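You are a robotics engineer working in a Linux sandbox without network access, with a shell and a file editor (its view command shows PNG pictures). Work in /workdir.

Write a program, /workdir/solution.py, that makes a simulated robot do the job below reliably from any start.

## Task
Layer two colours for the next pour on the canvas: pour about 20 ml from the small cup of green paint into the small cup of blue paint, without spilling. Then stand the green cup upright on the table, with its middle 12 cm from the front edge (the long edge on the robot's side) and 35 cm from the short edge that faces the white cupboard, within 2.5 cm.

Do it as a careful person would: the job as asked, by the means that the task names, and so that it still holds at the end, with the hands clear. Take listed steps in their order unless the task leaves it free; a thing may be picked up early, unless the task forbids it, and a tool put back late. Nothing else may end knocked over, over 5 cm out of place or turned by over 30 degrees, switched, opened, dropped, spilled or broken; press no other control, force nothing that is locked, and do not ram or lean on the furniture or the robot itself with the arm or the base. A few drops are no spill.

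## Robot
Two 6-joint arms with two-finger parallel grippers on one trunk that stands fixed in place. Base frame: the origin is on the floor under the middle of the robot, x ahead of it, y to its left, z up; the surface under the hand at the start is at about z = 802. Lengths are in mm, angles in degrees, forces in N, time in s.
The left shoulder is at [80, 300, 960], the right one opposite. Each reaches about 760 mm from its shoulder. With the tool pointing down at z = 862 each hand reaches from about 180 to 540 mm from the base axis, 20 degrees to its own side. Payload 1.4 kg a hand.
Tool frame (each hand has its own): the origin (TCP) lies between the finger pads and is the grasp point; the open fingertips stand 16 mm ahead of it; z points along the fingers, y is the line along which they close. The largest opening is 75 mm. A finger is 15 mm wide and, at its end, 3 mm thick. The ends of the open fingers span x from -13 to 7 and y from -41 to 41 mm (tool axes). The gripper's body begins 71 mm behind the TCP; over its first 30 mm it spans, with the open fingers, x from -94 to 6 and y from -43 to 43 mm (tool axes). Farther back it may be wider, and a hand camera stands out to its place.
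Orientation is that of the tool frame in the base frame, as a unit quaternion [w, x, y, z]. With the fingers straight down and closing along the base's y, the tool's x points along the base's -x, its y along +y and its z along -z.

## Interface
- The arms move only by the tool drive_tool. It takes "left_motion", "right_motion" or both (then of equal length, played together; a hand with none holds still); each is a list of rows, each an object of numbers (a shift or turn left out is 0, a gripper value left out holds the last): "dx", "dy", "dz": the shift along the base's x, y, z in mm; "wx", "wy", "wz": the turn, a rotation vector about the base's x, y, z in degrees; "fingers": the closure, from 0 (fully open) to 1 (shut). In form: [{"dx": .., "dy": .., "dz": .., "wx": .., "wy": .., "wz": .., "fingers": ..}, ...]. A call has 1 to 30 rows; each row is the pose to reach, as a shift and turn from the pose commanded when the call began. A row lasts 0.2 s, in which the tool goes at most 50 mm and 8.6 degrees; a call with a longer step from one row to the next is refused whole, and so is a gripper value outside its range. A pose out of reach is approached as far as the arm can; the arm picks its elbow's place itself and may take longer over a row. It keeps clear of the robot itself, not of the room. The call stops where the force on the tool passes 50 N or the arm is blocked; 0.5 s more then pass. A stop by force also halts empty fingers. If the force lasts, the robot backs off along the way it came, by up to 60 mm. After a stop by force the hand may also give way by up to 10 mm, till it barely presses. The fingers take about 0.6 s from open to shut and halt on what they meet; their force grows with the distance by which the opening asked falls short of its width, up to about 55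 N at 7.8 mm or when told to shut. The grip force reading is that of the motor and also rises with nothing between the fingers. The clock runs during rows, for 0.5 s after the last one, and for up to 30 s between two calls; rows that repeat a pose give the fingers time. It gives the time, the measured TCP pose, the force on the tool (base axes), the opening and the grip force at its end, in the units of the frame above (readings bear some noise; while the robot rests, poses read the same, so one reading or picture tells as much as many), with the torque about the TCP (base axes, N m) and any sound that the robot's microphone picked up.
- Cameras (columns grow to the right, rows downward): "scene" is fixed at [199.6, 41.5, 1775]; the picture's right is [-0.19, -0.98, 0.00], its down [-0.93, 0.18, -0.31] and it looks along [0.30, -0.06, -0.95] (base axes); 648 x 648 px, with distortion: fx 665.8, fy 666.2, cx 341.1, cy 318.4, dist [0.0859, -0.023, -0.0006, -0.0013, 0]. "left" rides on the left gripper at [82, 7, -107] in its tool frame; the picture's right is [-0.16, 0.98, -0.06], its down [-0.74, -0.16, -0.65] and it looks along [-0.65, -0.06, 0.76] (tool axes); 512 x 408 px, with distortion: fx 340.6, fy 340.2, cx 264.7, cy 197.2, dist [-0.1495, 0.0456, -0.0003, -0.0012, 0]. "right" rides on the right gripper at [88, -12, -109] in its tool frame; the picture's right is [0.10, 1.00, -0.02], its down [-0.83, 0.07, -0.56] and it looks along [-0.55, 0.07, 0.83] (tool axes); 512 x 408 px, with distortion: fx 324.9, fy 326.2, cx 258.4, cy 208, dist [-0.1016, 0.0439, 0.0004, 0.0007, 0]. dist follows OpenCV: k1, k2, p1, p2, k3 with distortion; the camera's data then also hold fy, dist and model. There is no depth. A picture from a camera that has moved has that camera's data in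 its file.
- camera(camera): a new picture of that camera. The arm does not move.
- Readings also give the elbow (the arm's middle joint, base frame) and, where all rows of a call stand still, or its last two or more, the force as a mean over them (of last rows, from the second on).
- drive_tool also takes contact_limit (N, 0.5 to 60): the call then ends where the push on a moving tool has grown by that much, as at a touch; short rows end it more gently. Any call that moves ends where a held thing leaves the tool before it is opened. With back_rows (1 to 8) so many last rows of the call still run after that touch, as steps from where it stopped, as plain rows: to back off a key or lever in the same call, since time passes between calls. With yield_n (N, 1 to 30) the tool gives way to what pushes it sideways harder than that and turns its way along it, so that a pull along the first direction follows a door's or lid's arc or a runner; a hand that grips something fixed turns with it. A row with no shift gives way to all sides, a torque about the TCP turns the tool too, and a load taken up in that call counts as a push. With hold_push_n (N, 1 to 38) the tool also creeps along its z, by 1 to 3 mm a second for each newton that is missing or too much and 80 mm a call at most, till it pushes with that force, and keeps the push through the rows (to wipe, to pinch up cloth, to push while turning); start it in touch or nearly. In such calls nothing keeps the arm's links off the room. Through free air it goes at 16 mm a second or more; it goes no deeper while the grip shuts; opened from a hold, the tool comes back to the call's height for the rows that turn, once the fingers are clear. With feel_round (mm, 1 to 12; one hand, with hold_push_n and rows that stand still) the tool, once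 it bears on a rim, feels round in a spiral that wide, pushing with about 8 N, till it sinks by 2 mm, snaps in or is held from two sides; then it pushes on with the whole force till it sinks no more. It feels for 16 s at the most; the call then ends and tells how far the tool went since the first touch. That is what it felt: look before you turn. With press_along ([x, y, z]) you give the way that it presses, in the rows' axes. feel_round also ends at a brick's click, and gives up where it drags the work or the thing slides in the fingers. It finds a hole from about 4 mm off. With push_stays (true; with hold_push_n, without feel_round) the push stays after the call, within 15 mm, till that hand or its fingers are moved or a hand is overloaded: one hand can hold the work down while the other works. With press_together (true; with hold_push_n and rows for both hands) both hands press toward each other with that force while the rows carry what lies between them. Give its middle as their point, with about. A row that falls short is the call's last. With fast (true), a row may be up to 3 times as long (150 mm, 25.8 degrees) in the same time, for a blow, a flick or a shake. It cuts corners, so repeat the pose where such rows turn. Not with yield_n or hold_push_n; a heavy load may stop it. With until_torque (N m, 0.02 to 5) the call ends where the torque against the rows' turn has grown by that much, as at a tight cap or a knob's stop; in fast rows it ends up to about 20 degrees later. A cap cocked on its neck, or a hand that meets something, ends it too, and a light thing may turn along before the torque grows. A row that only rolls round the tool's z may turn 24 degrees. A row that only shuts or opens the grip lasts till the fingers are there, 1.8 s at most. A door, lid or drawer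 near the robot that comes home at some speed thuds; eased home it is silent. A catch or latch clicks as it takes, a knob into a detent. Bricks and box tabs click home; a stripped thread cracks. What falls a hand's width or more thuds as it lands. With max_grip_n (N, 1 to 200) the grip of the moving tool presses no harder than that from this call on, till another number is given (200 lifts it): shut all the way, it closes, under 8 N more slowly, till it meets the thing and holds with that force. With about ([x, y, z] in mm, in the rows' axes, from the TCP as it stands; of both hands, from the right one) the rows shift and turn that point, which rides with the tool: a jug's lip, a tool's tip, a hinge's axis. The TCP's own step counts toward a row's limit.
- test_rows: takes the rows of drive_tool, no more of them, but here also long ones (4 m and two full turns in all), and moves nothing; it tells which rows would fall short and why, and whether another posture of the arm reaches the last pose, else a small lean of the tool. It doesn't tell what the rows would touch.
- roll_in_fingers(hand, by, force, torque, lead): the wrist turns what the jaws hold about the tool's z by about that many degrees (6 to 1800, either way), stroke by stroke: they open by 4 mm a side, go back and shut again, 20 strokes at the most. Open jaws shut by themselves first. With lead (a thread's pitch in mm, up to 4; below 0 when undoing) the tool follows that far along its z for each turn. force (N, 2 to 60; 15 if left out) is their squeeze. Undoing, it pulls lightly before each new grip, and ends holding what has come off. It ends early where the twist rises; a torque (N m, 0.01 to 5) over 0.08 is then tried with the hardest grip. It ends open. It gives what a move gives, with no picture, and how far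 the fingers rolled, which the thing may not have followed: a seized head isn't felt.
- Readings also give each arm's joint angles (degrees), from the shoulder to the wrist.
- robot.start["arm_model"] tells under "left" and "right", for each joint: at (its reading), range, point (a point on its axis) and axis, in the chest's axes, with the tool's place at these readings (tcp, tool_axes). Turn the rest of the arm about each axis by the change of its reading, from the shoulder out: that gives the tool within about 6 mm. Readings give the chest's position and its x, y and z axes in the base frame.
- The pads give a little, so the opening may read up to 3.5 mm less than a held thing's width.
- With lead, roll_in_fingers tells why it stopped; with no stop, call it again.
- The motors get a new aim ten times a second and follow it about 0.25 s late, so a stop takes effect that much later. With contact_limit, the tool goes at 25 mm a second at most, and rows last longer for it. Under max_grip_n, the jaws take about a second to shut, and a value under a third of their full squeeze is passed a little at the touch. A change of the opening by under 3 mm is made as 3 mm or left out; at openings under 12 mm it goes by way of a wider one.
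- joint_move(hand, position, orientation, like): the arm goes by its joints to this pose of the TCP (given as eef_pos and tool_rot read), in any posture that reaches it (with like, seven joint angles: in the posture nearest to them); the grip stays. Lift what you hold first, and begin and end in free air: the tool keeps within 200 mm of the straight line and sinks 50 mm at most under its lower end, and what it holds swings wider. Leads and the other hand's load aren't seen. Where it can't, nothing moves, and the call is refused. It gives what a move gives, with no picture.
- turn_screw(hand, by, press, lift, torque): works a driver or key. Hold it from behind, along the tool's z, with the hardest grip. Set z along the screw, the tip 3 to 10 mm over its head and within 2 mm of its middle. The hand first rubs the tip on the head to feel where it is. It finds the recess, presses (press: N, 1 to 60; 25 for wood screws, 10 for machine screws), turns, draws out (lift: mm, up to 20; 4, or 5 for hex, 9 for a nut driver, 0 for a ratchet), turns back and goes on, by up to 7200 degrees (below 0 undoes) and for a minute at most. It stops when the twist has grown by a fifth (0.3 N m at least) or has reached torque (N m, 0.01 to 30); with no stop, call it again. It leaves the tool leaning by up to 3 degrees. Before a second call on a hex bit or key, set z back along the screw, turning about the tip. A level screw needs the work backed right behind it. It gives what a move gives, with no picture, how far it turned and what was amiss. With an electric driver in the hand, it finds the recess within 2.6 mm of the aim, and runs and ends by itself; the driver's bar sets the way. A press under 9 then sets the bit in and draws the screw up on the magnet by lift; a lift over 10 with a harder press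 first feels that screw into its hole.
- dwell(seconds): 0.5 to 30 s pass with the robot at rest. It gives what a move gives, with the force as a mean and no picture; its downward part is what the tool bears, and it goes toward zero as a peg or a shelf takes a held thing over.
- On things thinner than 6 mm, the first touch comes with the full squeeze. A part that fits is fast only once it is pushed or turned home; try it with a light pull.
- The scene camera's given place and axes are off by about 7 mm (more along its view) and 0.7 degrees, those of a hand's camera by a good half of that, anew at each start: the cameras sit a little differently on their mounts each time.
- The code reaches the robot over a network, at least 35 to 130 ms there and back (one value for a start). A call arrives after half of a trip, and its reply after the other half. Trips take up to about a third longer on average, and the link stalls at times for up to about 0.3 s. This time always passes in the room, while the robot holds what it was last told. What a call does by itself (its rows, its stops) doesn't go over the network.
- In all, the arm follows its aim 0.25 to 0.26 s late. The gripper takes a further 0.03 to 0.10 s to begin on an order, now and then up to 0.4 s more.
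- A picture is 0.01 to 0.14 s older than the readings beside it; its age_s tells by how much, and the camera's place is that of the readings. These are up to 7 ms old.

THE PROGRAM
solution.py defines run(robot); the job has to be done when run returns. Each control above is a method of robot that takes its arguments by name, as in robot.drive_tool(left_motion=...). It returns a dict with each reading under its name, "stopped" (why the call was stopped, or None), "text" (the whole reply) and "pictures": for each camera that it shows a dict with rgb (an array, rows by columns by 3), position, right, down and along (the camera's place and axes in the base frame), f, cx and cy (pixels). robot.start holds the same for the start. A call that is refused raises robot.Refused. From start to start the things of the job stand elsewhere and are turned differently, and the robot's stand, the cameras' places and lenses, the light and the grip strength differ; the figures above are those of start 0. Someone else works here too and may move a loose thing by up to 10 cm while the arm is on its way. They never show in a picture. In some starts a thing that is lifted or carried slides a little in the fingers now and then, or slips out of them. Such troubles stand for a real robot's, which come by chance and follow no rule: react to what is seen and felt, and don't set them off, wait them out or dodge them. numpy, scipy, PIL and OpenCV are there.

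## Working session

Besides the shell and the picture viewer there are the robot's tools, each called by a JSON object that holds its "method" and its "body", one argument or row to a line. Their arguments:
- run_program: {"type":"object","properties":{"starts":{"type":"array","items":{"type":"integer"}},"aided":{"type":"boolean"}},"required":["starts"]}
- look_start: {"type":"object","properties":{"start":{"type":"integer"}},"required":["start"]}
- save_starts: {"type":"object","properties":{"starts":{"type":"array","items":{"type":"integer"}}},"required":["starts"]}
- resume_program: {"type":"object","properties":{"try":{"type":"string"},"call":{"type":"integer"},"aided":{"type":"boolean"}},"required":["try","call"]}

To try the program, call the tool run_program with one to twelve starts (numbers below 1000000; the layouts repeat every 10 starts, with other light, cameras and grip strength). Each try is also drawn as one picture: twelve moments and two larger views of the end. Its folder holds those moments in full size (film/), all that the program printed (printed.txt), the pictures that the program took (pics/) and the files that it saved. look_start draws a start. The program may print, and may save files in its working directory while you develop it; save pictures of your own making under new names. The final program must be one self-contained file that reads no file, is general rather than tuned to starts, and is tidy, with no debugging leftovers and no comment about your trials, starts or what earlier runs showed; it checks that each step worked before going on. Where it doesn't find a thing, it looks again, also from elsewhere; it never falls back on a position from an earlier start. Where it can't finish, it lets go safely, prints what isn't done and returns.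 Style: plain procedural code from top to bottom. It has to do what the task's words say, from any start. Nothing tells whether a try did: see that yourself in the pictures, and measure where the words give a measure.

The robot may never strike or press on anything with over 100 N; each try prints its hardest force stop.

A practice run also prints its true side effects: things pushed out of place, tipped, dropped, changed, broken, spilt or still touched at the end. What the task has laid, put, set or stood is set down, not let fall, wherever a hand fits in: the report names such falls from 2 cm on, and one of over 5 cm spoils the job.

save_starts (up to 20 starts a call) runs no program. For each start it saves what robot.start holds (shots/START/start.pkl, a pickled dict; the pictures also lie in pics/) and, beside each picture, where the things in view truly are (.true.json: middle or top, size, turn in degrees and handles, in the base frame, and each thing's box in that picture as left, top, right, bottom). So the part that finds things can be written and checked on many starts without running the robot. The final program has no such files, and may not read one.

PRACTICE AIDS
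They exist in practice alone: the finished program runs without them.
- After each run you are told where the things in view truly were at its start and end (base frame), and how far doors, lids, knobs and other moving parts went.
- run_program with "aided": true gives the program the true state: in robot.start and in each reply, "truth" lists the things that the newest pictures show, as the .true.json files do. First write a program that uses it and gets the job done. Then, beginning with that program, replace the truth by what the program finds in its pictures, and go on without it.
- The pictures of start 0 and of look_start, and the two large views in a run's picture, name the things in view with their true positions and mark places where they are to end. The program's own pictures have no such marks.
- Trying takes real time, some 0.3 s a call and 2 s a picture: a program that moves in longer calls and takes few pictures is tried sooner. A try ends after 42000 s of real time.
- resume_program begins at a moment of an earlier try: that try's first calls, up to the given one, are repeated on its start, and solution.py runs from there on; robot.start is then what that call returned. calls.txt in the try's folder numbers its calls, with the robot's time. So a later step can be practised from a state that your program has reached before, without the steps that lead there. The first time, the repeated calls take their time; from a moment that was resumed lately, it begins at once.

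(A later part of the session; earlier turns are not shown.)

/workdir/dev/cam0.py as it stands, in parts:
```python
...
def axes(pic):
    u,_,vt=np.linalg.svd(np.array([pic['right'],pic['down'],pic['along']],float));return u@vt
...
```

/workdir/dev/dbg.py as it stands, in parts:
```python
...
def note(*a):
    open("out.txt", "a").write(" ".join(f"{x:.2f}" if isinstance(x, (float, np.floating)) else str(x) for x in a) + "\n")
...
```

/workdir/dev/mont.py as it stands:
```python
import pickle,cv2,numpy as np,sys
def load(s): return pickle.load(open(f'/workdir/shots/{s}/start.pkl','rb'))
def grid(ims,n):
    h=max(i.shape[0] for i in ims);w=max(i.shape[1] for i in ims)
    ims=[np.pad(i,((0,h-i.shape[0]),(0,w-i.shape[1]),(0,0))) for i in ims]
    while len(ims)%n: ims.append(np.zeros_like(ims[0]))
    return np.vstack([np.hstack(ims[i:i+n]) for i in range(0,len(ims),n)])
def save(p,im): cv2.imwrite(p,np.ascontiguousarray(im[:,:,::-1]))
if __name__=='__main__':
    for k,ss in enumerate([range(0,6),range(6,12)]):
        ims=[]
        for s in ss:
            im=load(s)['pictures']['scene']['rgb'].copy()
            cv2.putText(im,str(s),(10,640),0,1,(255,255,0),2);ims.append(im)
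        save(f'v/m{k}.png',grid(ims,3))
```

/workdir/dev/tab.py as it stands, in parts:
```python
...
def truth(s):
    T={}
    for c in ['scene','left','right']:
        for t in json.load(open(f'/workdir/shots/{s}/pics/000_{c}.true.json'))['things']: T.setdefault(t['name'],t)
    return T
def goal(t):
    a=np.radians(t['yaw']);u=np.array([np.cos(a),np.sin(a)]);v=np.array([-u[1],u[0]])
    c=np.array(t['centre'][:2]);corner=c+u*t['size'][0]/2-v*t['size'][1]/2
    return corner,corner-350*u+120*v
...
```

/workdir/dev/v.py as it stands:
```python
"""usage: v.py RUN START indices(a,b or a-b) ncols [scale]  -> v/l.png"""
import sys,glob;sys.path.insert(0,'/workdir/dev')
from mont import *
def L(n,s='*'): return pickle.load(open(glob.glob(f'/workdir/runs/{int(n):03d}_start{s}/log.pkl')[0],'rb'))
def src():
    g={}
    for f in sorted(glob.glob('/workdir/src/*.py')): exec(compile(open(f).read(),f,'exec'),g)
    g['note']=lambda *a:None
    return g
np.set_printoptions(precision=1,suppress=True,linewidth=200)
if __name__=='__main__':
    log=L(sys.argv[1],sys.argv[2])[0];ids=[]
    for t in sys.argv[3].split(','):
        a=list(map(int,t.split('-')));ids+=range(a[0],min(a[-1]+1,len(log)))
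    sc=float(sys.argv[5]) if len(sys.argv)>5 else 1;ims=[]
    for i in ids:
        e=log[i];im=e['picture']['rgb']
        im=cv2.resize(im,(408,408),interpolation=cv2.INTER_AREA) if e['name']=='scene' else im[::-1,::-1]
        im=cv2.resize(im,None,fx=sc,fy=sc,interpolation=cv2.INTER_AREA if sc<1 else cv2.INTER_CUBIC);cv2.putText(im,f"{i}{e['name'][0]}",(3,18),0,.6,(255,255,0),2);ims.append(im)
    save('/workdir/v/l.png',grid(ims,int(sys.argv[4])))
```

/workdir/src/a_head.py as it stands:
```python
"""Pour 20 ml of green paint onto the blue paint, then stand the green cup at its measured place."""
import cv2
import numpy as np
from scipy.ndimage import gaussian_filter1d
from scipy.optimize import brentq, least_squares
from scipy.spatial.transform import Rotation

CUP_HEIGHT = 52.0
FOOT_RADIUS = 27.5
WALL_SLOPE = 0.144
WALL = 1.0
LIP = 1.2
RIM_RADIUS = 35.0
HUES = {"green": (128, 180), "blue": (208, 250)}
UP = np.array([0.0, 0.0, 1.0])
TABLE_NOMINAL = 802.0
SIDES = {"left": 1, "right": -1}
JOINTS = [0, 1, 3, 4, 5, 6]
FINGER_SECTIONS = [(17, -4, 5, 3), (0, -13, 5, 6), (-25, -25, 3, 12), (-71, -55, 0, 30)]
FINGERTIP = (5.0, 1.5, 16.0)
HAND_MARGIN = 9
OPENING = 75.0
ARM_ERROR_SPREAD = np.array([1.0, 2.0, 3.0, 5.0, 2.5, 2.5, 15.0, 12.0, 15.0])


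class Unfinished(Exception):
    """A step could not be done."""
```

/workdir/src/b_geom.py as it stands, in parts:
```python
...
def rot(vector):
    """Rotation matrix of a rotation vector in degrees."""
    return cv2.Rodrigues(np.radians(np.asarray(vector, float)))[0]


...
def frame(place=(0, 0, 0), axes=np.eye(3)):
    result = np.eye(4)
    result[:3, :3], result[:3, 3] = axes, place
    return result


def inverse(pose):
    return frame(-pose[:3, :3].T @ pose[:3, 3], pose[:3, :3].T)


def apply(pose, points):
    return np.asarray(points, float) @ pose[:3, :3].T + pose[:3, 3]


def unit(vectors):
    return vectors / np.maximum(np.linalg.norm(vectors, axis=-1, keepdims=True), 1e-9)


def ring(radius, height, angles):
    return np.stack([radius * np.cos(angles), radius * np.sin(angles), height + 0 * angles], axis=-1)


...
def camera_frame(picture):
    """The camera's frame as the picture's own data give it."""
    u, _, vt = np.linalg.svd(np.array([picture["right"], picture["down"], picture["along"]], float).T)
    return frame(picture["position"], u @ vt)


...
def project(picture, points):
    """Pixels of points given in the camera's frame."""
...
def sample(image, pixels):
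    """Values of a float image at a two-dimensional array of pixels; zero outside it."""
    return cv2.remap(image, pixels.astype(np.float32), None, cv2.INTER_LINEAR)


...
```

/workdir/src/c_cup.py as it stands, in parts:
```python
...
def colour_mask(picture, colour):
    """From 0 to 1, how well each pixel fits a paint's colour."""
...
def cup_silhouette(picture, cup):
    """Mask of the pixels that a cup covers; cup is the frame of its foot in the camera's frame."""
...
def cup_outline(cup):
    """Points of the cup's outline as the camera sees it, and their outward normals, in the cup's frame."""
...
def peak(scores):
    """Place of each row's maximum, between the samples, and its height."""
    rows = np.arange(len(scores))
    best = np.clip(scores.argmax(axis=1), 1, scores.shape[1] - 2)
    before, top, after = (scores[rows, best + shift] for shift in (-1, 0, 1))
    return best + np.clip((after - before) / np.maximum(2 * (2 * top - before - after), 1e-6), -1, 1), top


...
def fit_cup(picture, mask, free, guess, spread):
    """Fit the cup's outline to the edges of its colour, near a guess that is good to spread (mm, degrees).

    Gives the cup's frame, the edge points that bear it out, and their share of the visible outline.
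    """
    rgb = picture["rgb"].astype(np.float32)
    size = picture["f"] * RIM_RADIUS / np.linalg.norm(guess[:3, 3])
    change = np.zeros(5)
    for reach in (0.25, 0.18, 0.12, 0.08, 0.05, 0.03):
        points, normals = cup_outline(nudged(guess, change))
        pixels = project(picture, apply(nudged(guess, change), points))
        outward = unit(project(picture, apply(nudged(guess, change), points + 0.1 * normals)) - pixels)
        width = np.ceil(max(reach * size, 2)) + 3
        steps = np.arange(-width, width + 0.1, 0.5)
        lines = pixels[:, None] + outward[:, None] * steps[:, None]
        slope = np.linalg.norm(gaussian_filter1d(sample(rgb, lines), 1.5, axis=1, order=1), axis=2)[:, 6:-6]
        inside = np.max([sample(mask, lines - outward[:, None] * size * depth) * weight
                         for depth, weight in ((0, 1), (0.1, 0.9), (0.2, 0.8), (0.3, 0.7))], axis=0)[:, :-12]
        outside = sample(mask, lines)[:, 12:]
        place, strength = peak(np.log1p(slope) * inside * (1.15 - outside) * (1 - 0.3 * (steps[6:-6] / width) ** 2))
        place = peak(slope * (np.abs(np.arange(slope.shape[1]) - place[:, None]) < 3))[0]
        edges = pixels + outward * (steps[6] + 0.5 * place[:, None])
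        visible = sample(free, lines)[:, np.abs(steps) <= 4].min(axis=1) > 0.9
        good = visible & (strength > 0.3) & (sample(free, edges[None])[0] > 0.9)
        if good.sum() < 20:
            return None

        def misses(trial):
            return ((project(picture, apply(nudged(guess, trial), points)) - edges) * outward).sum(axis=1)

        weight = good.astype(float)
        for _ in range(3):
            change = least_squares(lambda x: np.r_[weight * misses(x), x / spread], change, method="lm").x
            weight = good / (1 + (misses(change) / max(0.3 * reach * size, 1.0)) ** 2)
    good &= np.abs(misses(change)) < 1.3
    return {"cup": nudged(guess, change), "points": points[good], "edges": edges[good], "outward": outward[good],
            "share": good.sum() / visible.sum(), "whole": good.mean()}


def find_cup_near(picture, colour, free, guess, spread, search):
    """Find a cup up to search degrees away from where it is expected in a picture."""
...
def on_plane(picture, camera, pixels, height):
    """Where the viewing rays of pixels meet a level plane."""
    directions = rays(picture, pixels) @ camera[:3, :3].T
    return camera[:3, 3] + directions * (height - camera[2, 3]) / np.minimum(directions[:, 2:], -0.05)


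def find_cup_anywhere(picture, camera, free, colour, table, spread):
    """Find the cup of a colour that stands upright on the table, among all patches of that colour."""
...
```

View /workdir/v/l.png

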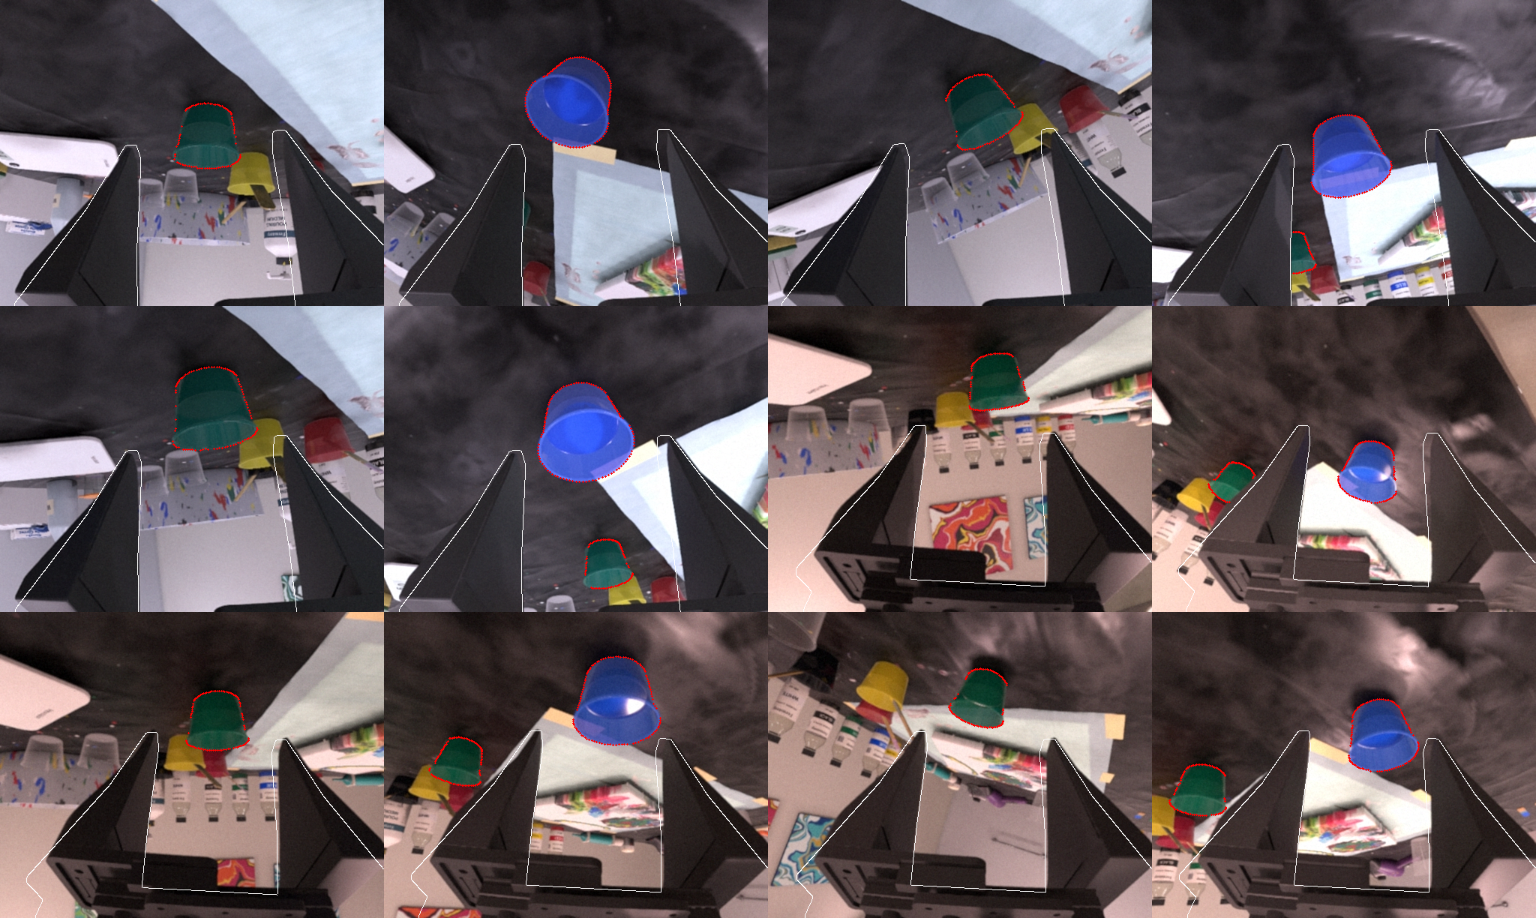

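```bash
cd /workdir; sed -i 's/good &= np.abs(misses(change)) < 1.3/good \&= np.abs(misses(change)) < max(1.3, 0.025 * size)/' src/c_cup.py
cat > dev/lev0.py <<'E'
import sys;sys.path.insert(0,'dev')
from v import *
log,st,MV=L(6,3);globals().update(src())
ims=[];ov=[]
for i,col in [(10,'green'),(13,'green'),(35,'green'),(37,'green'),(4,'green'),(5,'green'),(14,'blue'),(36,'blue')]:
    e=log[i];p=e['picture'];C=e['camera']
    guess=inverse(log[min(i,8) if col=='green' else i]['camera'])@frame(e['cups'][col]);fr=e['free'].astype(np.float32)
    if col=='green' and i>8: f=fit_cup(p,colour_mask(p,col),fr*0+1,guess@frame([3,-5,0]),np.repeat((8,3),(3,2)))
    else: f=find_cup_near(p,col,fr,guess,(30,6),10)
    T=f['cup'];up=(C@T)[2,:3]
    print(i,round(f['share'],2),round(f['whole'],2),T[:3,3],np.degrees(up[:2]),inverse(T)[:3,3])
    eye=inverse(T)[:3,3];a=np.arctan2(eye[1],eye[0])+np.linspace(-np.pi/2,1.5*np.pi,400);z=np.arange(56,-2,-.25)[:,None]+0*a
    x=sample(p['rgb'].astype(np.float32),project(p,apply(T,ring(FOOT_RADIUS-WALL+WALL_SLOPE*z,z,a+0*z))))
    x=np.clip((x-np.median(x,(0,1)))*5+110,0,255).astype(np.uint8);x[24::40,:12]=255;cv2.putText(x,str(i),(20,20),0,.6,(255,255,0),2);ims.append(x)
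    x=np.clip(p['rgb']*2.,0,255).astype(np.uint8)
    for q in project(p,apply(T,cup_outline(T)[0])): cv2.circle(x,tuple(map(int,q.round())),1,(255,255,0),-1)
    for q in f['edges']: cv2.circle(x,tuple(map(int,q.round())),1,(255,0,0),-1)
    ov.append(x[50:282,100:500][::-1,::-1])
save('v/l.png',grid(ov[:4]+ims,4))
E
python3 dev/lev0.py
```

```text
10 0.72 0.72 [ 16.  -38.1 154.1] [2.  4.1] [-116.   -84.    70.3]
13 0.91 0.91 [ 15.1 -37.1 147.8] [-0.8  2.4] [-114.   -83.4   59.1]
35 0.92 0.92 [ 15.1 -37.1 148. ] [0.9 2. ] [-114.1  -83.4   59.6]
37 0.79 0.79 [ 15.7 -37.5 150.2] [1.4 3.3] [-114.7  -84.    63.1]
4 1.0 1.0 [-35.3 -68.1 247.3] [0.6 1.5] [-186.7  -63.9  167.6]
5 0.92 0.92 [  5.4 -76.6 196.7] [0.5 0.6] [-151.7 -102.9  104.8]
14 1.0 1.0 [-13.1 -58.1 339.4] [-1.5  0.2] [-116.9  250.1  206.1]
36 1.0 1.0 [-13.1 -58.1 339.4] [-1.4  0. ] [-116.6  249.5  207.1]
```

View /workdir/v/l.png

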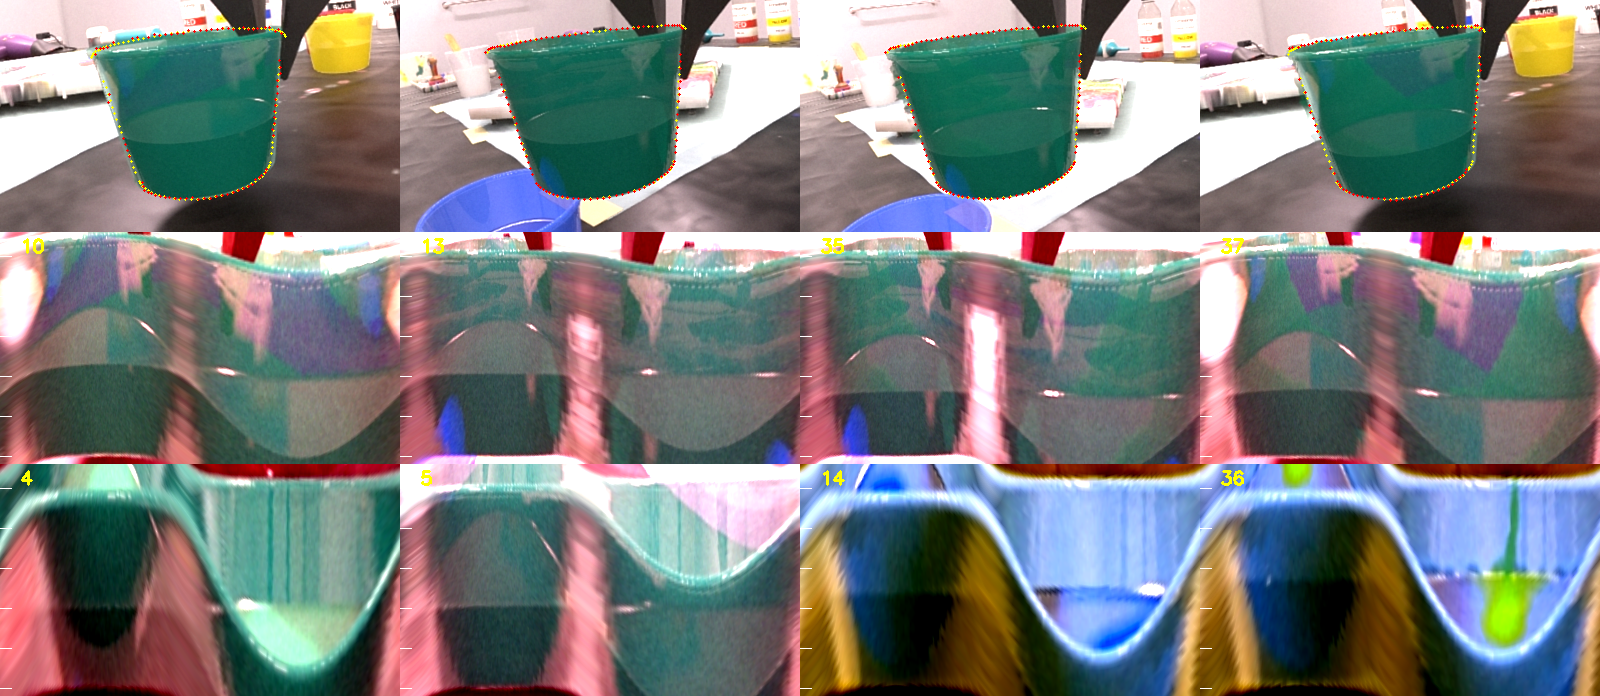

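```bash
cd /workdir; python3 - <<'E'
import sys;sys.path.insert(0,'dev')
from v import *
log,st,MV=L(6,3);globals().update(src())
e=log[13];p=e['picture'];guess=inverse(log[8]['camera'])@frame(e['cups']['green'])
T=fit_cup(p,colour_mask(p,'green'),e['free']*np.float32(0)+1,guess@frame([3,-5,0]),np.repeat((8,3),(3,2)))['cup']
pts,nr=cup_outline(T);px=project(p,apply(T,pts));o=unit(project(p,apply(T,pts+.1*nr))-px)
for i in (10,):
  for k in (-30,-24,-18,-14,-8):
    x=sample(log[i]['picture']['rgb'].astype(np.float32),px[k-1:k+2,None]+o[k-1:k+2,None]*np.arange(-14,9)[:,None]).mean(0)
    print(i,k,'G',' '.join(f'{v:3.0f}' for v in x[:,1]));print('      g',' '.join(f'{v:3.0f}' for v in 100*np.log((x[:,1]+8)/(x[:,0]+8))))
def kept(t,h=0,r0=26.5,k=.144,z0=1):
    z=np.linspace(z0,52,400);r=r0+k*z;R=r[-1];t=np.radians(t)
    d=np.clip((R-((52-z)*np.cos(t)+h)/np.sin(t))/r,-1,1);return np.mean(r*r*(np.arccos(d)-d*np.sqrt(1-d*d)))*(52-z0)/1000
for h in (0,1,2,3): print(h,[(t,round(float(kept(t,h)),1)) for t in (35,40,45,47,51,55,60,65,70)])
E
```

```text
10 -30 G  41  41  41  41  41  40  40  40  44  53  55  63  63  68  72  67  62  61  60  60  60  60  60
      g 123 125 116 112 112 110 105  90  58  37  26  17  12   7   3  -3  -9 -12 -13 -13 -13 -13 -13
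10 -24 G  46  47  47  46  46  46  46  47  51  58  64  73  84  87 101 146 165 165 164 164 165 166 165
      g  77  75  74  74  71  70  66  60  48  35  27  19  14  11   7   3   1   1   1   1   1   1   1
10 -18 G  55  60  64  69  74  78  81  84  90 100 109 110 114 109  98 102 101 100  99  98  97  97  97
      g  42  29  19  13   9   7   7  10  13  12  11  10   8   5   1  -4  -6  -8  -8  -8  -8  -8  -8
10 -14 G  45  45  44  44  44  43  42  43  42  47  54  56  61  68  65  50  41  39  39  39  39  40  40
      g 138 133 131 131 129 130 125 105  86  51  28  20  16  16  13   7  -2  -9 -11 -12 -12 -11 -11
10 -8 G  60  53  51  51  50  49  49  50  48  50  52  54  58  64  69  70  67  63  60  57  56  57  57
      g  70  88 100 104 106 107 102  94  88  73  55  43  31  20   9   0  -6 -10 -12 -13 -12 -12 -12
0 [(35, 73.2), (40, 60.8), (45, 48.2), (47, 43.5), (51, 35.0), (55, 27.5), (60, 19.5), (65, 12.9), (70, 7.4)]
1 [(35, 76.8), (40, 64.5), (45, 51.8), (47, 47.0), (51, 38.2), (55, 30.5), (60, 22.1), (65, 15.1), (70, 9.3)]
2 [(35, 80.5), (40, 68.3), (45, 55.4), (47, 50.6), (51, 41.5), (55, 33.5), (60, 24.8), (65, 17.4), (70, 11.3)]
3 [(35, 84.1), (40, 72.0), (45, 59.2), (47, 54.2), (51, 44.9), (55, 36.6), (60, 27.6), (65, 19.9), (70, 13.5)]
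```

{"method": "save_starts", "body": {
  "starts": [20,21,22,23,24,25,26,27,28,29,30,31,32,33,34,35,36,37,38,39]
}}

```text
shots/20: start.pkl, pics/000_scene.true.json, pics/000_right.true.json, pics/000_left.true.json
shots/21: start.pkl, pics/000_scene.true.json, pics/000_right.true.json, pics/000_left.true.json
shots/22: start.pkl, pics/000_scene.true.json, pics/000_right.true.json, pics/000_left.true.json
shots/23: start.pkl, pics/000_scene.true.json, pics/000_right.true.json, pics/000_left.true.json
shots/24: start.pkl, pics/000_scene.true.json, pics/000_right.true.json, pics/000_left.true.json
shots/25: start.pkl, pics/000_scene.true.json, pics/000_right.true.json, pics/000_left.true.json
shots/26: start.pkl, pics/000_scene.true.json, pics/000_right.true.json, pics/000_left.true.json
shots/27: start.pkl, pics/000_scene.true.json, pics/000_right.true.json, pics/000_left.true.json
shots/28: start.pkl, pics/000_scene.true.json, pics/000_right.true.json, pics/000_left.true.json
shots/29: start.pkl, pics/000_scene.true.json, pics/000_right.true.json, pics/000_left.true.json
shots/30: start.pkl, pics/000_scene.true.json, pics/000_right.true.json, pics/000_left.true.json
shots/31: start.pkl, pics/000_scene.true.json, pics/000_right.true.json, pics/000_left.true.json
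shots/32: start.pkl, pics/000_scene.true.json, pics/000_right.true.json, pics/000_left.true.json
shots/33: start.pkl, pics/000_scene.true.json, pics/000_right.true.json, pics/000_left.true.json
shots/34: start.pkl, pics/000_scene.true.json, pics/000_right.true.json, pics/000_left.true.json
shots/35: start.pkl, pics/000_scene.true.json, pics/000_right.true.json, pics/000_left.true.json
shots/36: start.pkl, pics/000_scene.true.json, pics/000_right.true.json, pics/000_left.true.json
shots/37: start.pkl, pics/000_scene.true.json, pics/000_right.true.json, pics/000_left.true.json
shots/38: start.pkl, pics/000_scene.true.json, pics/000_right.true.json, pics/000_left.true.json
shots/39: start.pkl, pics/000_scene.true.json, pics/000_right.true.json, pics/000_left.true.json
```

```bash
cd /workdir; python3 - <<'E'
s=open('src/c_cup.py').read()
s=s.replace('''        outside = sample(mask, lines)[:, 12:]
''','''        beyond = np.min([sample(tint, lines + outward[:, None] * size * depth) for depth in (0.1, 0.2, 0.3)], axis=0)
        outside = np.maximum(sample(mask, lines), np.clip((sample(tint, lines) - beyond - 0.05) / 0.15, 0, 1))[:, 12:]
''').replace('''    size = picture["f"] * RIM''','''    logs = np.log(cv2.GaussianBlur(rgb, (0, 0), 1.0) + 8)
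    tint = logs[..., 1] - logs[..., 0]  # still shows where the wall mirrors the room at a grazing angle
    size = picture["f"] * RIM''')
s+='''

# ---------------------------------------------------------------- seeing the paint

def inner_radius(height):
    return FOOT_RADIUS - WALL + WALL_SLOPE * height


def volume_at(level):
    """Millilitres in an upright cup that is filled to a level."""
    return np.pi * (inner_radius(level) ** 3 - inner_radius(WALL) ** 3) / (3000 * WALL_SLOPE)


def volume_kept(tilt):
    """Millilitres that stay in a tilted cup once the paint has stopped running."""
    heights = np.linspace(WALL, CUP_HEIGHT, 200)
    radii, tilt = inner_radius(heights), np.radians(tilt)
    dry = np.clip((radii[-1] - ((CUP_HEIGHT - heights) * np.cos(tilt) + PAINT_HEAD) / np.sin(tilt)) / radii, -1, 1)
    return np.mean(radii ** 2 * (np.arccos(dry) - dry * np.sqrt(1 - dry ** 2))) * (CUP_HEIGHT - WALL) / 1000


def paint_level(picture, cup, up, low=5.0, high=42.0):
    """Height of the line that the paint draws round the wall of a nearly upright cup; up is in the cup's axes."""
    eye = inverse(cup)[:3, 3]
    arc = np.linspace(-1.05, 1.05, 96)
    angles = np.arctan2(eye[1], eye[0]) + np.r_[arc, np.pi + 1.2 * arc]
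    heights = np.arange(low - 4, high + 4, 0.125)
    grid = heights[:, None] - inner_radius(heights)[:, None] * (ring(1, 0, angles) @ up) / up[2]
    wall = ring(inner_radius(grid), grid, angles + 0 * grid)
    pixels = project(picture, apply(cup, wall))
    unrolled = sample(np.sqrt(picture["rgb"].astype(np.float32) + 10), pixels).reshape(len(heights), 24, 8, 3).mean(axis=2)
    blur = max(0.4, np.linalg.norm(eye) / picture["f"]) / 0.125
    step = np.linalg.norm(gaussian_filter1d(unrolled, blur, axis=0, order=1), axis=2)

    clear = cv2.erode(cup_silhouette(picture, cup), np.ones((9, 9), np.uint8), borderValue=0)
    rim = project(picture, apply(cup, ring(RIM_RADIUS, CUP_HEIGHT - LIP, np.linspace(0, 2 * np.pi, 60))))
    cv2.polylines(clear, [np.round(rim).astype(np.int32)], True, 0, int(5 + 4 * picture["f"] / np.linalg.norm(eye)))
    usable = sample(clear, pixels[:, 4::8]) > 0.9
    if usable.mean() < 0.4:
        return None
    step = np.where(usable, np.log1p(np.minimum(step / np.median(step[usable]), 8)), np.log(2.5)).astype(np.float32)

    leans = np.mgrid[-1.8:1.81:0.15, -1.8:1.81:0.15].reshape(2, -1).T
    shifts = np.round(leans @ ring(1, 0, angles[4::8])[:, :2].T / 0.125).astype(int)
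    rows = np.arange(32, len(heights) - 32)
    scores = step[rows[:, None, None] + shifts, np.arange(24)].mean(axis=2) - 0.05 * (leans ** 2).sum(axis=1)
    row, lean = np.unravel_index(scores.argmax(), scores.shape)
    note("    level", heights[rows[row]], leans[lean], scores.max(), scores[np.abs(rows - rows[row]) > 16].max())
    return heights[rows[row]] if scores.max() > 1.1 else None
'''
open('src/c_cup.py','w').write(s)
s=open('src/a_head.py').read()
s=s.replace('HUES =','PAINT_HEAD = 3.0\nTABLE_THICKNESS = 30.0\nHUES =')
open('src/a_head.py','w').write(s)
E
cat > src/d_table.py <<'E'


# ---------------------------------------------------------------- seeing the table

def top_view(picture, camera, free, points):
    """Colours of a grid of points on the table, and which of them the camera sees."""
    pixels = project(picture, apply(inverse(camera), points))
    return sample(picture["rgb"].astype(np.float32), pixels), sample(free, pixels) > 0.99


def find_edge(view, table_frame, depth, span, skew):
    """Find where the dark table ends against the lighter floor.

    The edge is sought along the frame's y within span, up to depth either side of its origin and up to skew
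    degrees askew, with the floor toward x. Gives the two ends of the stretch that was seen.
    """
    across, along = np.arange(-depth - 150, depth + 150, 2.0), np.arange(*span, 4.0)
    points = np.stack([*np.meshgrid(across, along), np.zeros((len(along), len(across)))], axis=-1)
    rgb, seen = top_view(*view, apply(table_frame, points))
    seen = cv2.erode(seen.astype(np.uint8), np.ones((5, 13), np.uint8)) > 0
    logs = cv2.blur(np.log(rgb + 8), (3, 3))
    inner, outer = np.roll(logs, 3, axis=1), np.roll(logs, -3, axis=1)
    lighter = (outer - inner).mean(axis=2)
    step = lighter + 3 * (outer - inner).std(axis=2)
    lasts = np.abs(np.roll(logs, -7, axis=1) - outer).max(axis=2) < 0.08 + 0.3 * step
    floor_like = (outer.max(axis=2) < np.log(200)) & (outer.std(axis=2) < 0.3)
    votes = np.tanh(np.maximum(step - 0.08, 0) / 0.25) * (seen & lasts & floor_like)

    rows, columns = np.arange(len(along))[:, None], np.flatnonzero(np.abs(across) <= depth)
    best, line = 0.0, None
    for angle in np.arange(-skew, skew + 0.1, 0.4):
        lines = columns + np.round(along * np.tan(np.radians(angle)) / 2).astype(int)[:, None]
        support, length = votes[rows, lines].sum(axis=0), seen[rows, lines].sum(axis=0)
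        dark = (votes * np.clip(5.3 - inner.mean(axis=2), 0, 1.5))[rows, lines].sum(axis=0)
        scores = dark * support / (length + 10) * (support > 18) * (support > 0.3 * length)
        if scores.max() > best:
            best, line = scores.max(), lines[:, scores.argmax()]
    if line is None:
        return None
    found = votes[rows[:, 0], line] > 0.3
    x = (across[line] + 2 * (peak(gaussian_filter1d(step, 1.0)[rows, line[:, None] + np.arange(-4, 5)])[0] - 4))[found]
    y = along[found]
    offset, slope = least_squares(lambda p: p[0] + p[1] * y - x, np.polyfit(y, x, 1)[::-1], loss="cauchy").x
    ends = np.array([[offset + slope * end, end, 0] for end in np.percentile(y, [8, 92])])
    eye = apply(inverse(table_frame), view[1][:3, 3])
    overhang = max(eye[0] - offset - slope * eye[1], 0)
    ends[:, 0] -= overhang * TABLE_THICKNESS / eye[2]  # from beyond the edge, the top's dark side shows too
    return apply(table_frame, ends)
E
cat > dev/t7.py <<'E'
import sys,time;sys.path.insert(0,'dev')
from v import *;from tab import truth,goal
globals().update(src());Z=[]
for s in sorted(int(x.split('/')[-1]) for x in glob.glob('shots/*')):
    p=load(s)['pictures']['scene'];T=truth(s);view=(p,camera_frame(p),np.ones((648,648),np.float32));C=view[1];t0=time.time()
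    F={c:find_cup_anywhere(*view,c,802,(12,.3)) for c in HUES}
    if not all(F.values()): print(s,'MISS',{c:bool(f) for c,f in F.items()});continue
    z=np.array([(C@F[c]['cup'])[2,3] for c in HUES]);tz=T['painting table']['foot_top_z'][1]
    P={c:on_plane(p,C,project(p,apply(F[c]['cup'],UP*35)),802+35)[0,:2] for c in HUES};Q={c:np.array(T[c+' paint cup']['centre'][:2]) for c in HUES}
    e=find_edge(view,frame([310,0,802],rot([0,0,180])),150,(-400,400),14)
    if e is None: print(s,'no front');continue
    u=unit(e[1]-e[0])[:2];vv=np.array([-u[1],u[0]]);corner,gl=goal(T['painting table']);a=np.radians(T['painting table']['yaw']);U=np.array([np.cos(a),np.sin(a)]);V=np.array([-U[1],U[0]])
    d=(P['green']-e[0,:2])@vv;D=(Q['green']-corner)@V
    e2=find_edge(view,frame(np.r_[e[0,:2]+u*(540-e[0,:2]@u),802],rot([0,0,np.degrees(np.arctan2(u[1],u[0]))]))@frame([0,350,0]),130,(-340,350),1.2)
    zz=C[2,3]-(C[2,3]-802)*D/d;Z.append([zz-802,*(z-802)])
    print(s,'z',z-802,'ideal %.0f'%(zz-802),'dG',P['green']-Q['green'],'yaw %.1f'%(np.degrees(np.arctan2(u[1],u[0])-a)),'front %.1f len %.0f'%(d-D,np.linalg.norm(e[1]-e[0])),'short',None if e2 is None else '%.1f len %.0f'%((e2.mean(0)[:2]-P['green'])@u-(corner-Q['green'])@U,np.linalg.norm(e2[1]-e2[0])))
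Z=np.array(Z);print(Z.mean(0),Z.std(0),(Z-Z[:,:1]).mean(0),(Z-Z[:,:1]).std(0),np.linalg.lstsq(np.c_[Z[:,1:],np.ones(len(Z))],Z[:,0],rcond=None)[0])
E
python3 dev/t7.py
```

```text
0 z [ 9.  15.2] ideal 3 dG [-5.4 -8.7] yaw -0.3 front 1.5 len 656 short -1.6 len 124
1 z [ 9.  11.9] ideal 2 dG [ -0.3 -19.6] yaw -0.1 front 1.0 len 652 short None
2 z [-0.7 -1.8] ideal 277 dG [ 1.4 -4.2] yaw 5.6 front 149.8 len 538 short -18.3 len 188
3 z [2.  4.1] ideal 2 dG [14.2  2.9] yaw 0.6 front 0.8 len 624 short -5.6 len 81
4 z [8.3 9.8] ideal 1 dG [-2.4  0.1] yaw -0.3 front 0.3 len 556 short -0.6 len 254
5 z [-0.2  5.4] ideal -11 dG [-14.    3.4] yaw -0.2 front -4.2 len 640 short None
6 z [8.8 8.8] ideal 1 dG [0.2 5.9] yaw -0.2 front 0.2 len 421 short -6.6 len 192
7 z [6.2 2.7] ideal -9 dG [-5.1 -7.7] yaw 0.0 front -4.0 len 650 short -3.3 len 171
8 z [20.8 25.1] ideal 12 dG [23.6 -1.5] yaw -0.1 front 4.3 len 628 short None
9 z [16.3 18.5] ideal 296 dG [ 10.3 -18.1] yaw 6.4 front 176.7 len 599 short -9.8 len 95
10 z [ 6.  12.7] ideal -2 dG [-6.4  9.7] yaw -0.5 front -0.7 len 656 short -6.7 len 627
11 z [18.5 23.6] ideal 281 dG [10.5 -1. ] yaw 2.1 front 169.0 len 660 short -2.9 len 97
12 z [5.5 6.5] ideal -17 dG [-8.4  6.8] yaw 0.3 front -6.6 len 516 short -8.6 len 269
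13 z [-1.5  2.7] ideal -3 dG [-11.7  -4. ] yaw -1.1 front -1.1 len 615 short -6.3 len 108
14 z [-3.5 -5.5] ideal -14 dG [ -6.8 -23.7] yaw 0.3 front -5.3 len 485 short None
15 z [20.4 20.3] ideal 15 dG [12.7 -5.6] yaw 0.3 front 6.2 len 613 short None
16 z [16.5 19.4] ideal 14 dG [ -6.5 -13.2] yaw -0.6 front 5.1 len 621 short 9.4 len 201
17 z [ 1.7 -0.5] ideal -10 dG [-18.5  -3.7] yaw 0.1 front -4.3 len 636 short -6.4 len 138
18 z [ 4.7 11.8] ideal -13 dG [-23.   12.9] yaw 0.8 front -5.9 len 685 short -5.5 len 104
19 z [22.7 21.9] ideal 3 dG [ 0.5 -4.5] yaw 0.7 front 1.4 len 448 short 5.6 len 208
20 z [24.4 30.9] ideal 19 dG [  5.5 -12.1] yaw -0.4 front 8.5 len 642 short 9.3 len 613
21 z [17.2 18.4] ideal -2 dG [-4.5 -7.7] yaw 0.2 front -0.7 len 642 short 1.7 len 239
22 z [ 8.8 12.8] ideal 280 dG [9.5 9.7] yaw 5.0 front 154.0 len 589 short -13.9 len 128
23 z [-3.8 -2.1] ideal -8 dG [ -5.8 -16.5] yaw -0.5 front -2.8 len 642 short None
24 z [19.2 20.9] ideal -1 dG [-0.2 21.3] yaw 0.1 front -0.3 len 600 short None
25 z [15.4 22. ] ideal 6 dG [-3.4 15.8] yaw -0.3 front 2.4 len 657 short -5.0 len 128
26 z [2.7 5. ] ideal -2 dG [-5.1 12.4] yaw 0.1 front -0.6 len 625 short -7.1 len 311
27 z [14.3 11.2] ideal 215 dG [12.4 10.6] yaw 3.4 front 121.9 len 679 short -5.4 len 199
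28 z [11.7 14. ] ideal 1 dG [7.3 5. ] yaw 0.5 front 0.4 len 599 short None
29 z [ 5.8 11.2] ideal -10 dG [3.9 6.2] yaw 0.3 front -4.2 len 653 short -2.4 len 148
30 z [17.4 20.9] ideal 14 dG [8.4 5.1] yaw -0.5 front 6.5 len 612 short 1.7 len 261
31 z [5. 7.] ideal -9 dG [-23.7  -2.9] yaw -0.2 front -4.2 len 618 short None
32 z [7.7 9.4] ideal 1 dG [3.7 3.4] yaw -0.3 front 0.5 len 640 short None
33 z [-2.9  1.6] ideal -1 dG [-16.5   8.4] yaw 0.1 front -0.3 len 611 short -10.0 len 93
34 z [9.4 8.2] ideal 324 dG [7.4 3.9] yaw -3.4 front 184.3 len 580 short 3.7 len 324
35 z [4.8 9.5] ideal -1 dG [ 1.3 15.3] yaw 0.1 front -0.2 len 637 short None
36 z [16.4 14.5] ideal 16 dG [1.5 1. ] yaw 0.1 front 5.7 len 622 short None
37 z [3.1 3.2] ideal -14 dG [-16.3   7.4] yaw 0.6 front -6.1 len 580 short -9.0 len 490
38 z [ 7.  10.6] ideal -2 dG [-16.2   8.6] yaw 0.5 front -0.9 len 644 short -41.6 len 106
39 z [18.5 26.3] ideal 5 dG [-2.6  3.9] yaw -0.5 front 2.1 len 665 short None
[41.5  9.3 11.7] [100.9   7.7   8.5] [  0.  -32.2 -29.8] [  0.  100.  100.6] [ 8.5 -6.3 35.7]
```

```bash
cd /workdir && ls && ls src dev runs && wc -l src/* && cat src/a_head.py src/b_geom.py
```

```text
dev
pics
runs
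shots
solution.py
src
start0
v
dev:
cam0.py
crop.py
dbg.py
e1.py
e2.py
e3.py
lag.py
lev0.py
lib0.py
mont.py
obs.pkl
shape.py
t1.py
t2.py
t3.py
t4.py
t5.py
t6.py
t7.py
tab.py
v.py
vl.py

runs:
002_start0
003_start0
003_start1
003_start4
003_start5
004_start3
005_start3
006_start3

src:
a_head.py
b_geom.py
c_cup.py
d_table.py
e_arm.py
   29 src/a_head.py
   91 src/b_geom.py
  194 src/c_cup.py
   48 src/d_table.py
  137 src/e_arm.py
  499 total
"""Pour 20 ml of green paint onto the blue paint, then stand the green cup at its measured place."""
import cv2
import numpy as np
from scipy.ndimage import gaussian_filter1d
from scipy.optimize import brentq, least_squares
from scipy.spatial.transform import Rotation

CUP_HEIGHT = 52.0
FOOT_RADIUS = 27.5
WALL_SLOPE = 0.144
WALL = 1.0
LIP = 1.2
RIM_RADIUS = 35.0
PAINT_HEAD = 3.0
TABLE_THICKNESS = 30.0
HUES = {"green": (128, 180), "blue": (208, 250)}
UP = np.array([0.0, 0.0, 1.0])
TABLE_NOMINAL = 802.0
SIDES = {"left": 1, "right": -1}
JOINTS = [0, 1, 3, 4, 5, 6]
FINGER_SECTIONS = [(17, -4, 5, 3), (0, -13, 5, 6), (-25, -25, 3, 12), (-71, -55, 0, 30)]
FINGERTIP = (5.0, 1.5, 16.0)
HAND_MARGIN = 9
OPENING = 75.0
ARM_ERROR_SPREAD = np.array([1.0, 2.0, 3.0, 5.0, 2.5, 2.5, 15.0, 12.0, 15.0])


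class Unfinished(Exception):
    """A step could not be done."""


# ---------------------------------------------------------------- geometry

def rot(vector):
    """Rotation matrix of a rotation vector in degrees."""
    return cv2.Rodrigues(np.radians(np.asarray(vector, float)))[0]


def turn_of(matrix):
    """Rotation vector, in degrees, of a rotation matrix or a frame."""
    return np.degrees(Rotation.from_matrix(matrix[:3, :3]).as_rotvec())


def frame(place=(0, 0, 0), axes=np.eye(3)):
    result = np.eye(4)
    result[:3, :3], result[:3, 3] = axes, place
    return result


def inverse(pose):
    return frame(-pose[:3, :3].T @ pose[:3, 3], pose[:3, :3].T)


def apply(pose, points):
    return np.asarray(points, float) @ pose[:3, :3].T + pose[:3, 3]


def unit(vectors):
    return vectors / np.maximum(np.linalg.norm(vectors, axis=-1, keepdims=True), 1e-9)


def ring(radius, height, angles):
    return np.stack([radius * np.cos(angles), radius * np.sin(angles), height + 0 * angles], axis=-1)


def lean_of(pose):
    """Angle between a frame's z axis and the vertical."""
    return np.degrees(np.arccos(np.clip(pose[2, 2], -1, 1)))


# ---------------------------------------------------------------- cameras

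def camera_frame(picture):
    """The camera's frame as the picture's own data give it."""
    u, _, vt = np.linalg.svd(np.array([picture["right"], picture["down"], picture["along"]], float).T)
    return frame(picture["position"], u @ vt)


def lens(picture):
    matrix = np.array([[picture["f"], 0, picture["cx"]], [0, picture.get("fy", picture["f"]), picture["cy"]], [0, 0, 1]])
    return matrix, np.asarray(picture.get("dist", np.zeros(5)), float)


def project(picture, points):
    """Pixels of points given in the camera's frame."""
    matrix, (k1, k2, p1, p2, k3) = lens(picture)
    depth = np.maximum(points[..., 2], 5.0)
    x, y = points[..., 0] / depth, points[..., 1] / depth
    r2 = np.minimum(x * x + y * y, 1.6)
    gain = 1 + r2 * (k1 + r2 * (k2 + r2 * k3)) + 2 * (p1 * y + p2 * x)
    return np.stack([x * gain + p2 * r2, y * gain + p1 * r2], axis=-1) * np.diag(matrix)[:2] + matrix[:2, 2]


def rays(picture, pixels):
    """Viewing directions of pixels in the camera's frame."""
    flat = cv2.undistortPoints(np.asarray(pixels, float).reshape(-1, 1, 2), *lens(picture))[:, 0]
    return unit(np.c_[flat, np.ones(len(flat))])


def sample(image, pixels):
    """Values of a float image at a two-dimensional array of pixels; zero outside it."""
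    return cv2.remap(image, pixels.astype(np.float32), None, cv2.INTER_LINEAR)


def fill_hull(image, pixels, value):
    hull = cv2.convexHull(np.round(np.clip(pixels, -9000, 9000) * 8).astype(np.int32))
    cv2.fillConvexPoly(image, hull, value, shift=3)


def clear_of_hand(picture, tool_in_camera, gap):
    """1 where the hand's own fingers and body leave its camera's view free."""
    free = np.ones(picture["rgb"].shape[:2], np.float32)
    parts = [[(x, y, z) for x in (-85, -4) for y in (-60, 60) for z in (-71, -100)]]
    for side in (-1, 1):
        for sections in zip(FINGER_SECTIONS, FINGER_SECTIONS[1:]):
            parts.append([(x, side * (gap / 2 + y), z) for z, back, front, thick in sections
                          for x in (back, front) for y in (0, thick)])
    for part in parts:
        fill_hull(free, project(picture, apply(tool_in_camera, part)), 0)
    return cv2.erode(free, np.ones((HAND_MARGIN, HAND_MARGIN), np.uint8))
```

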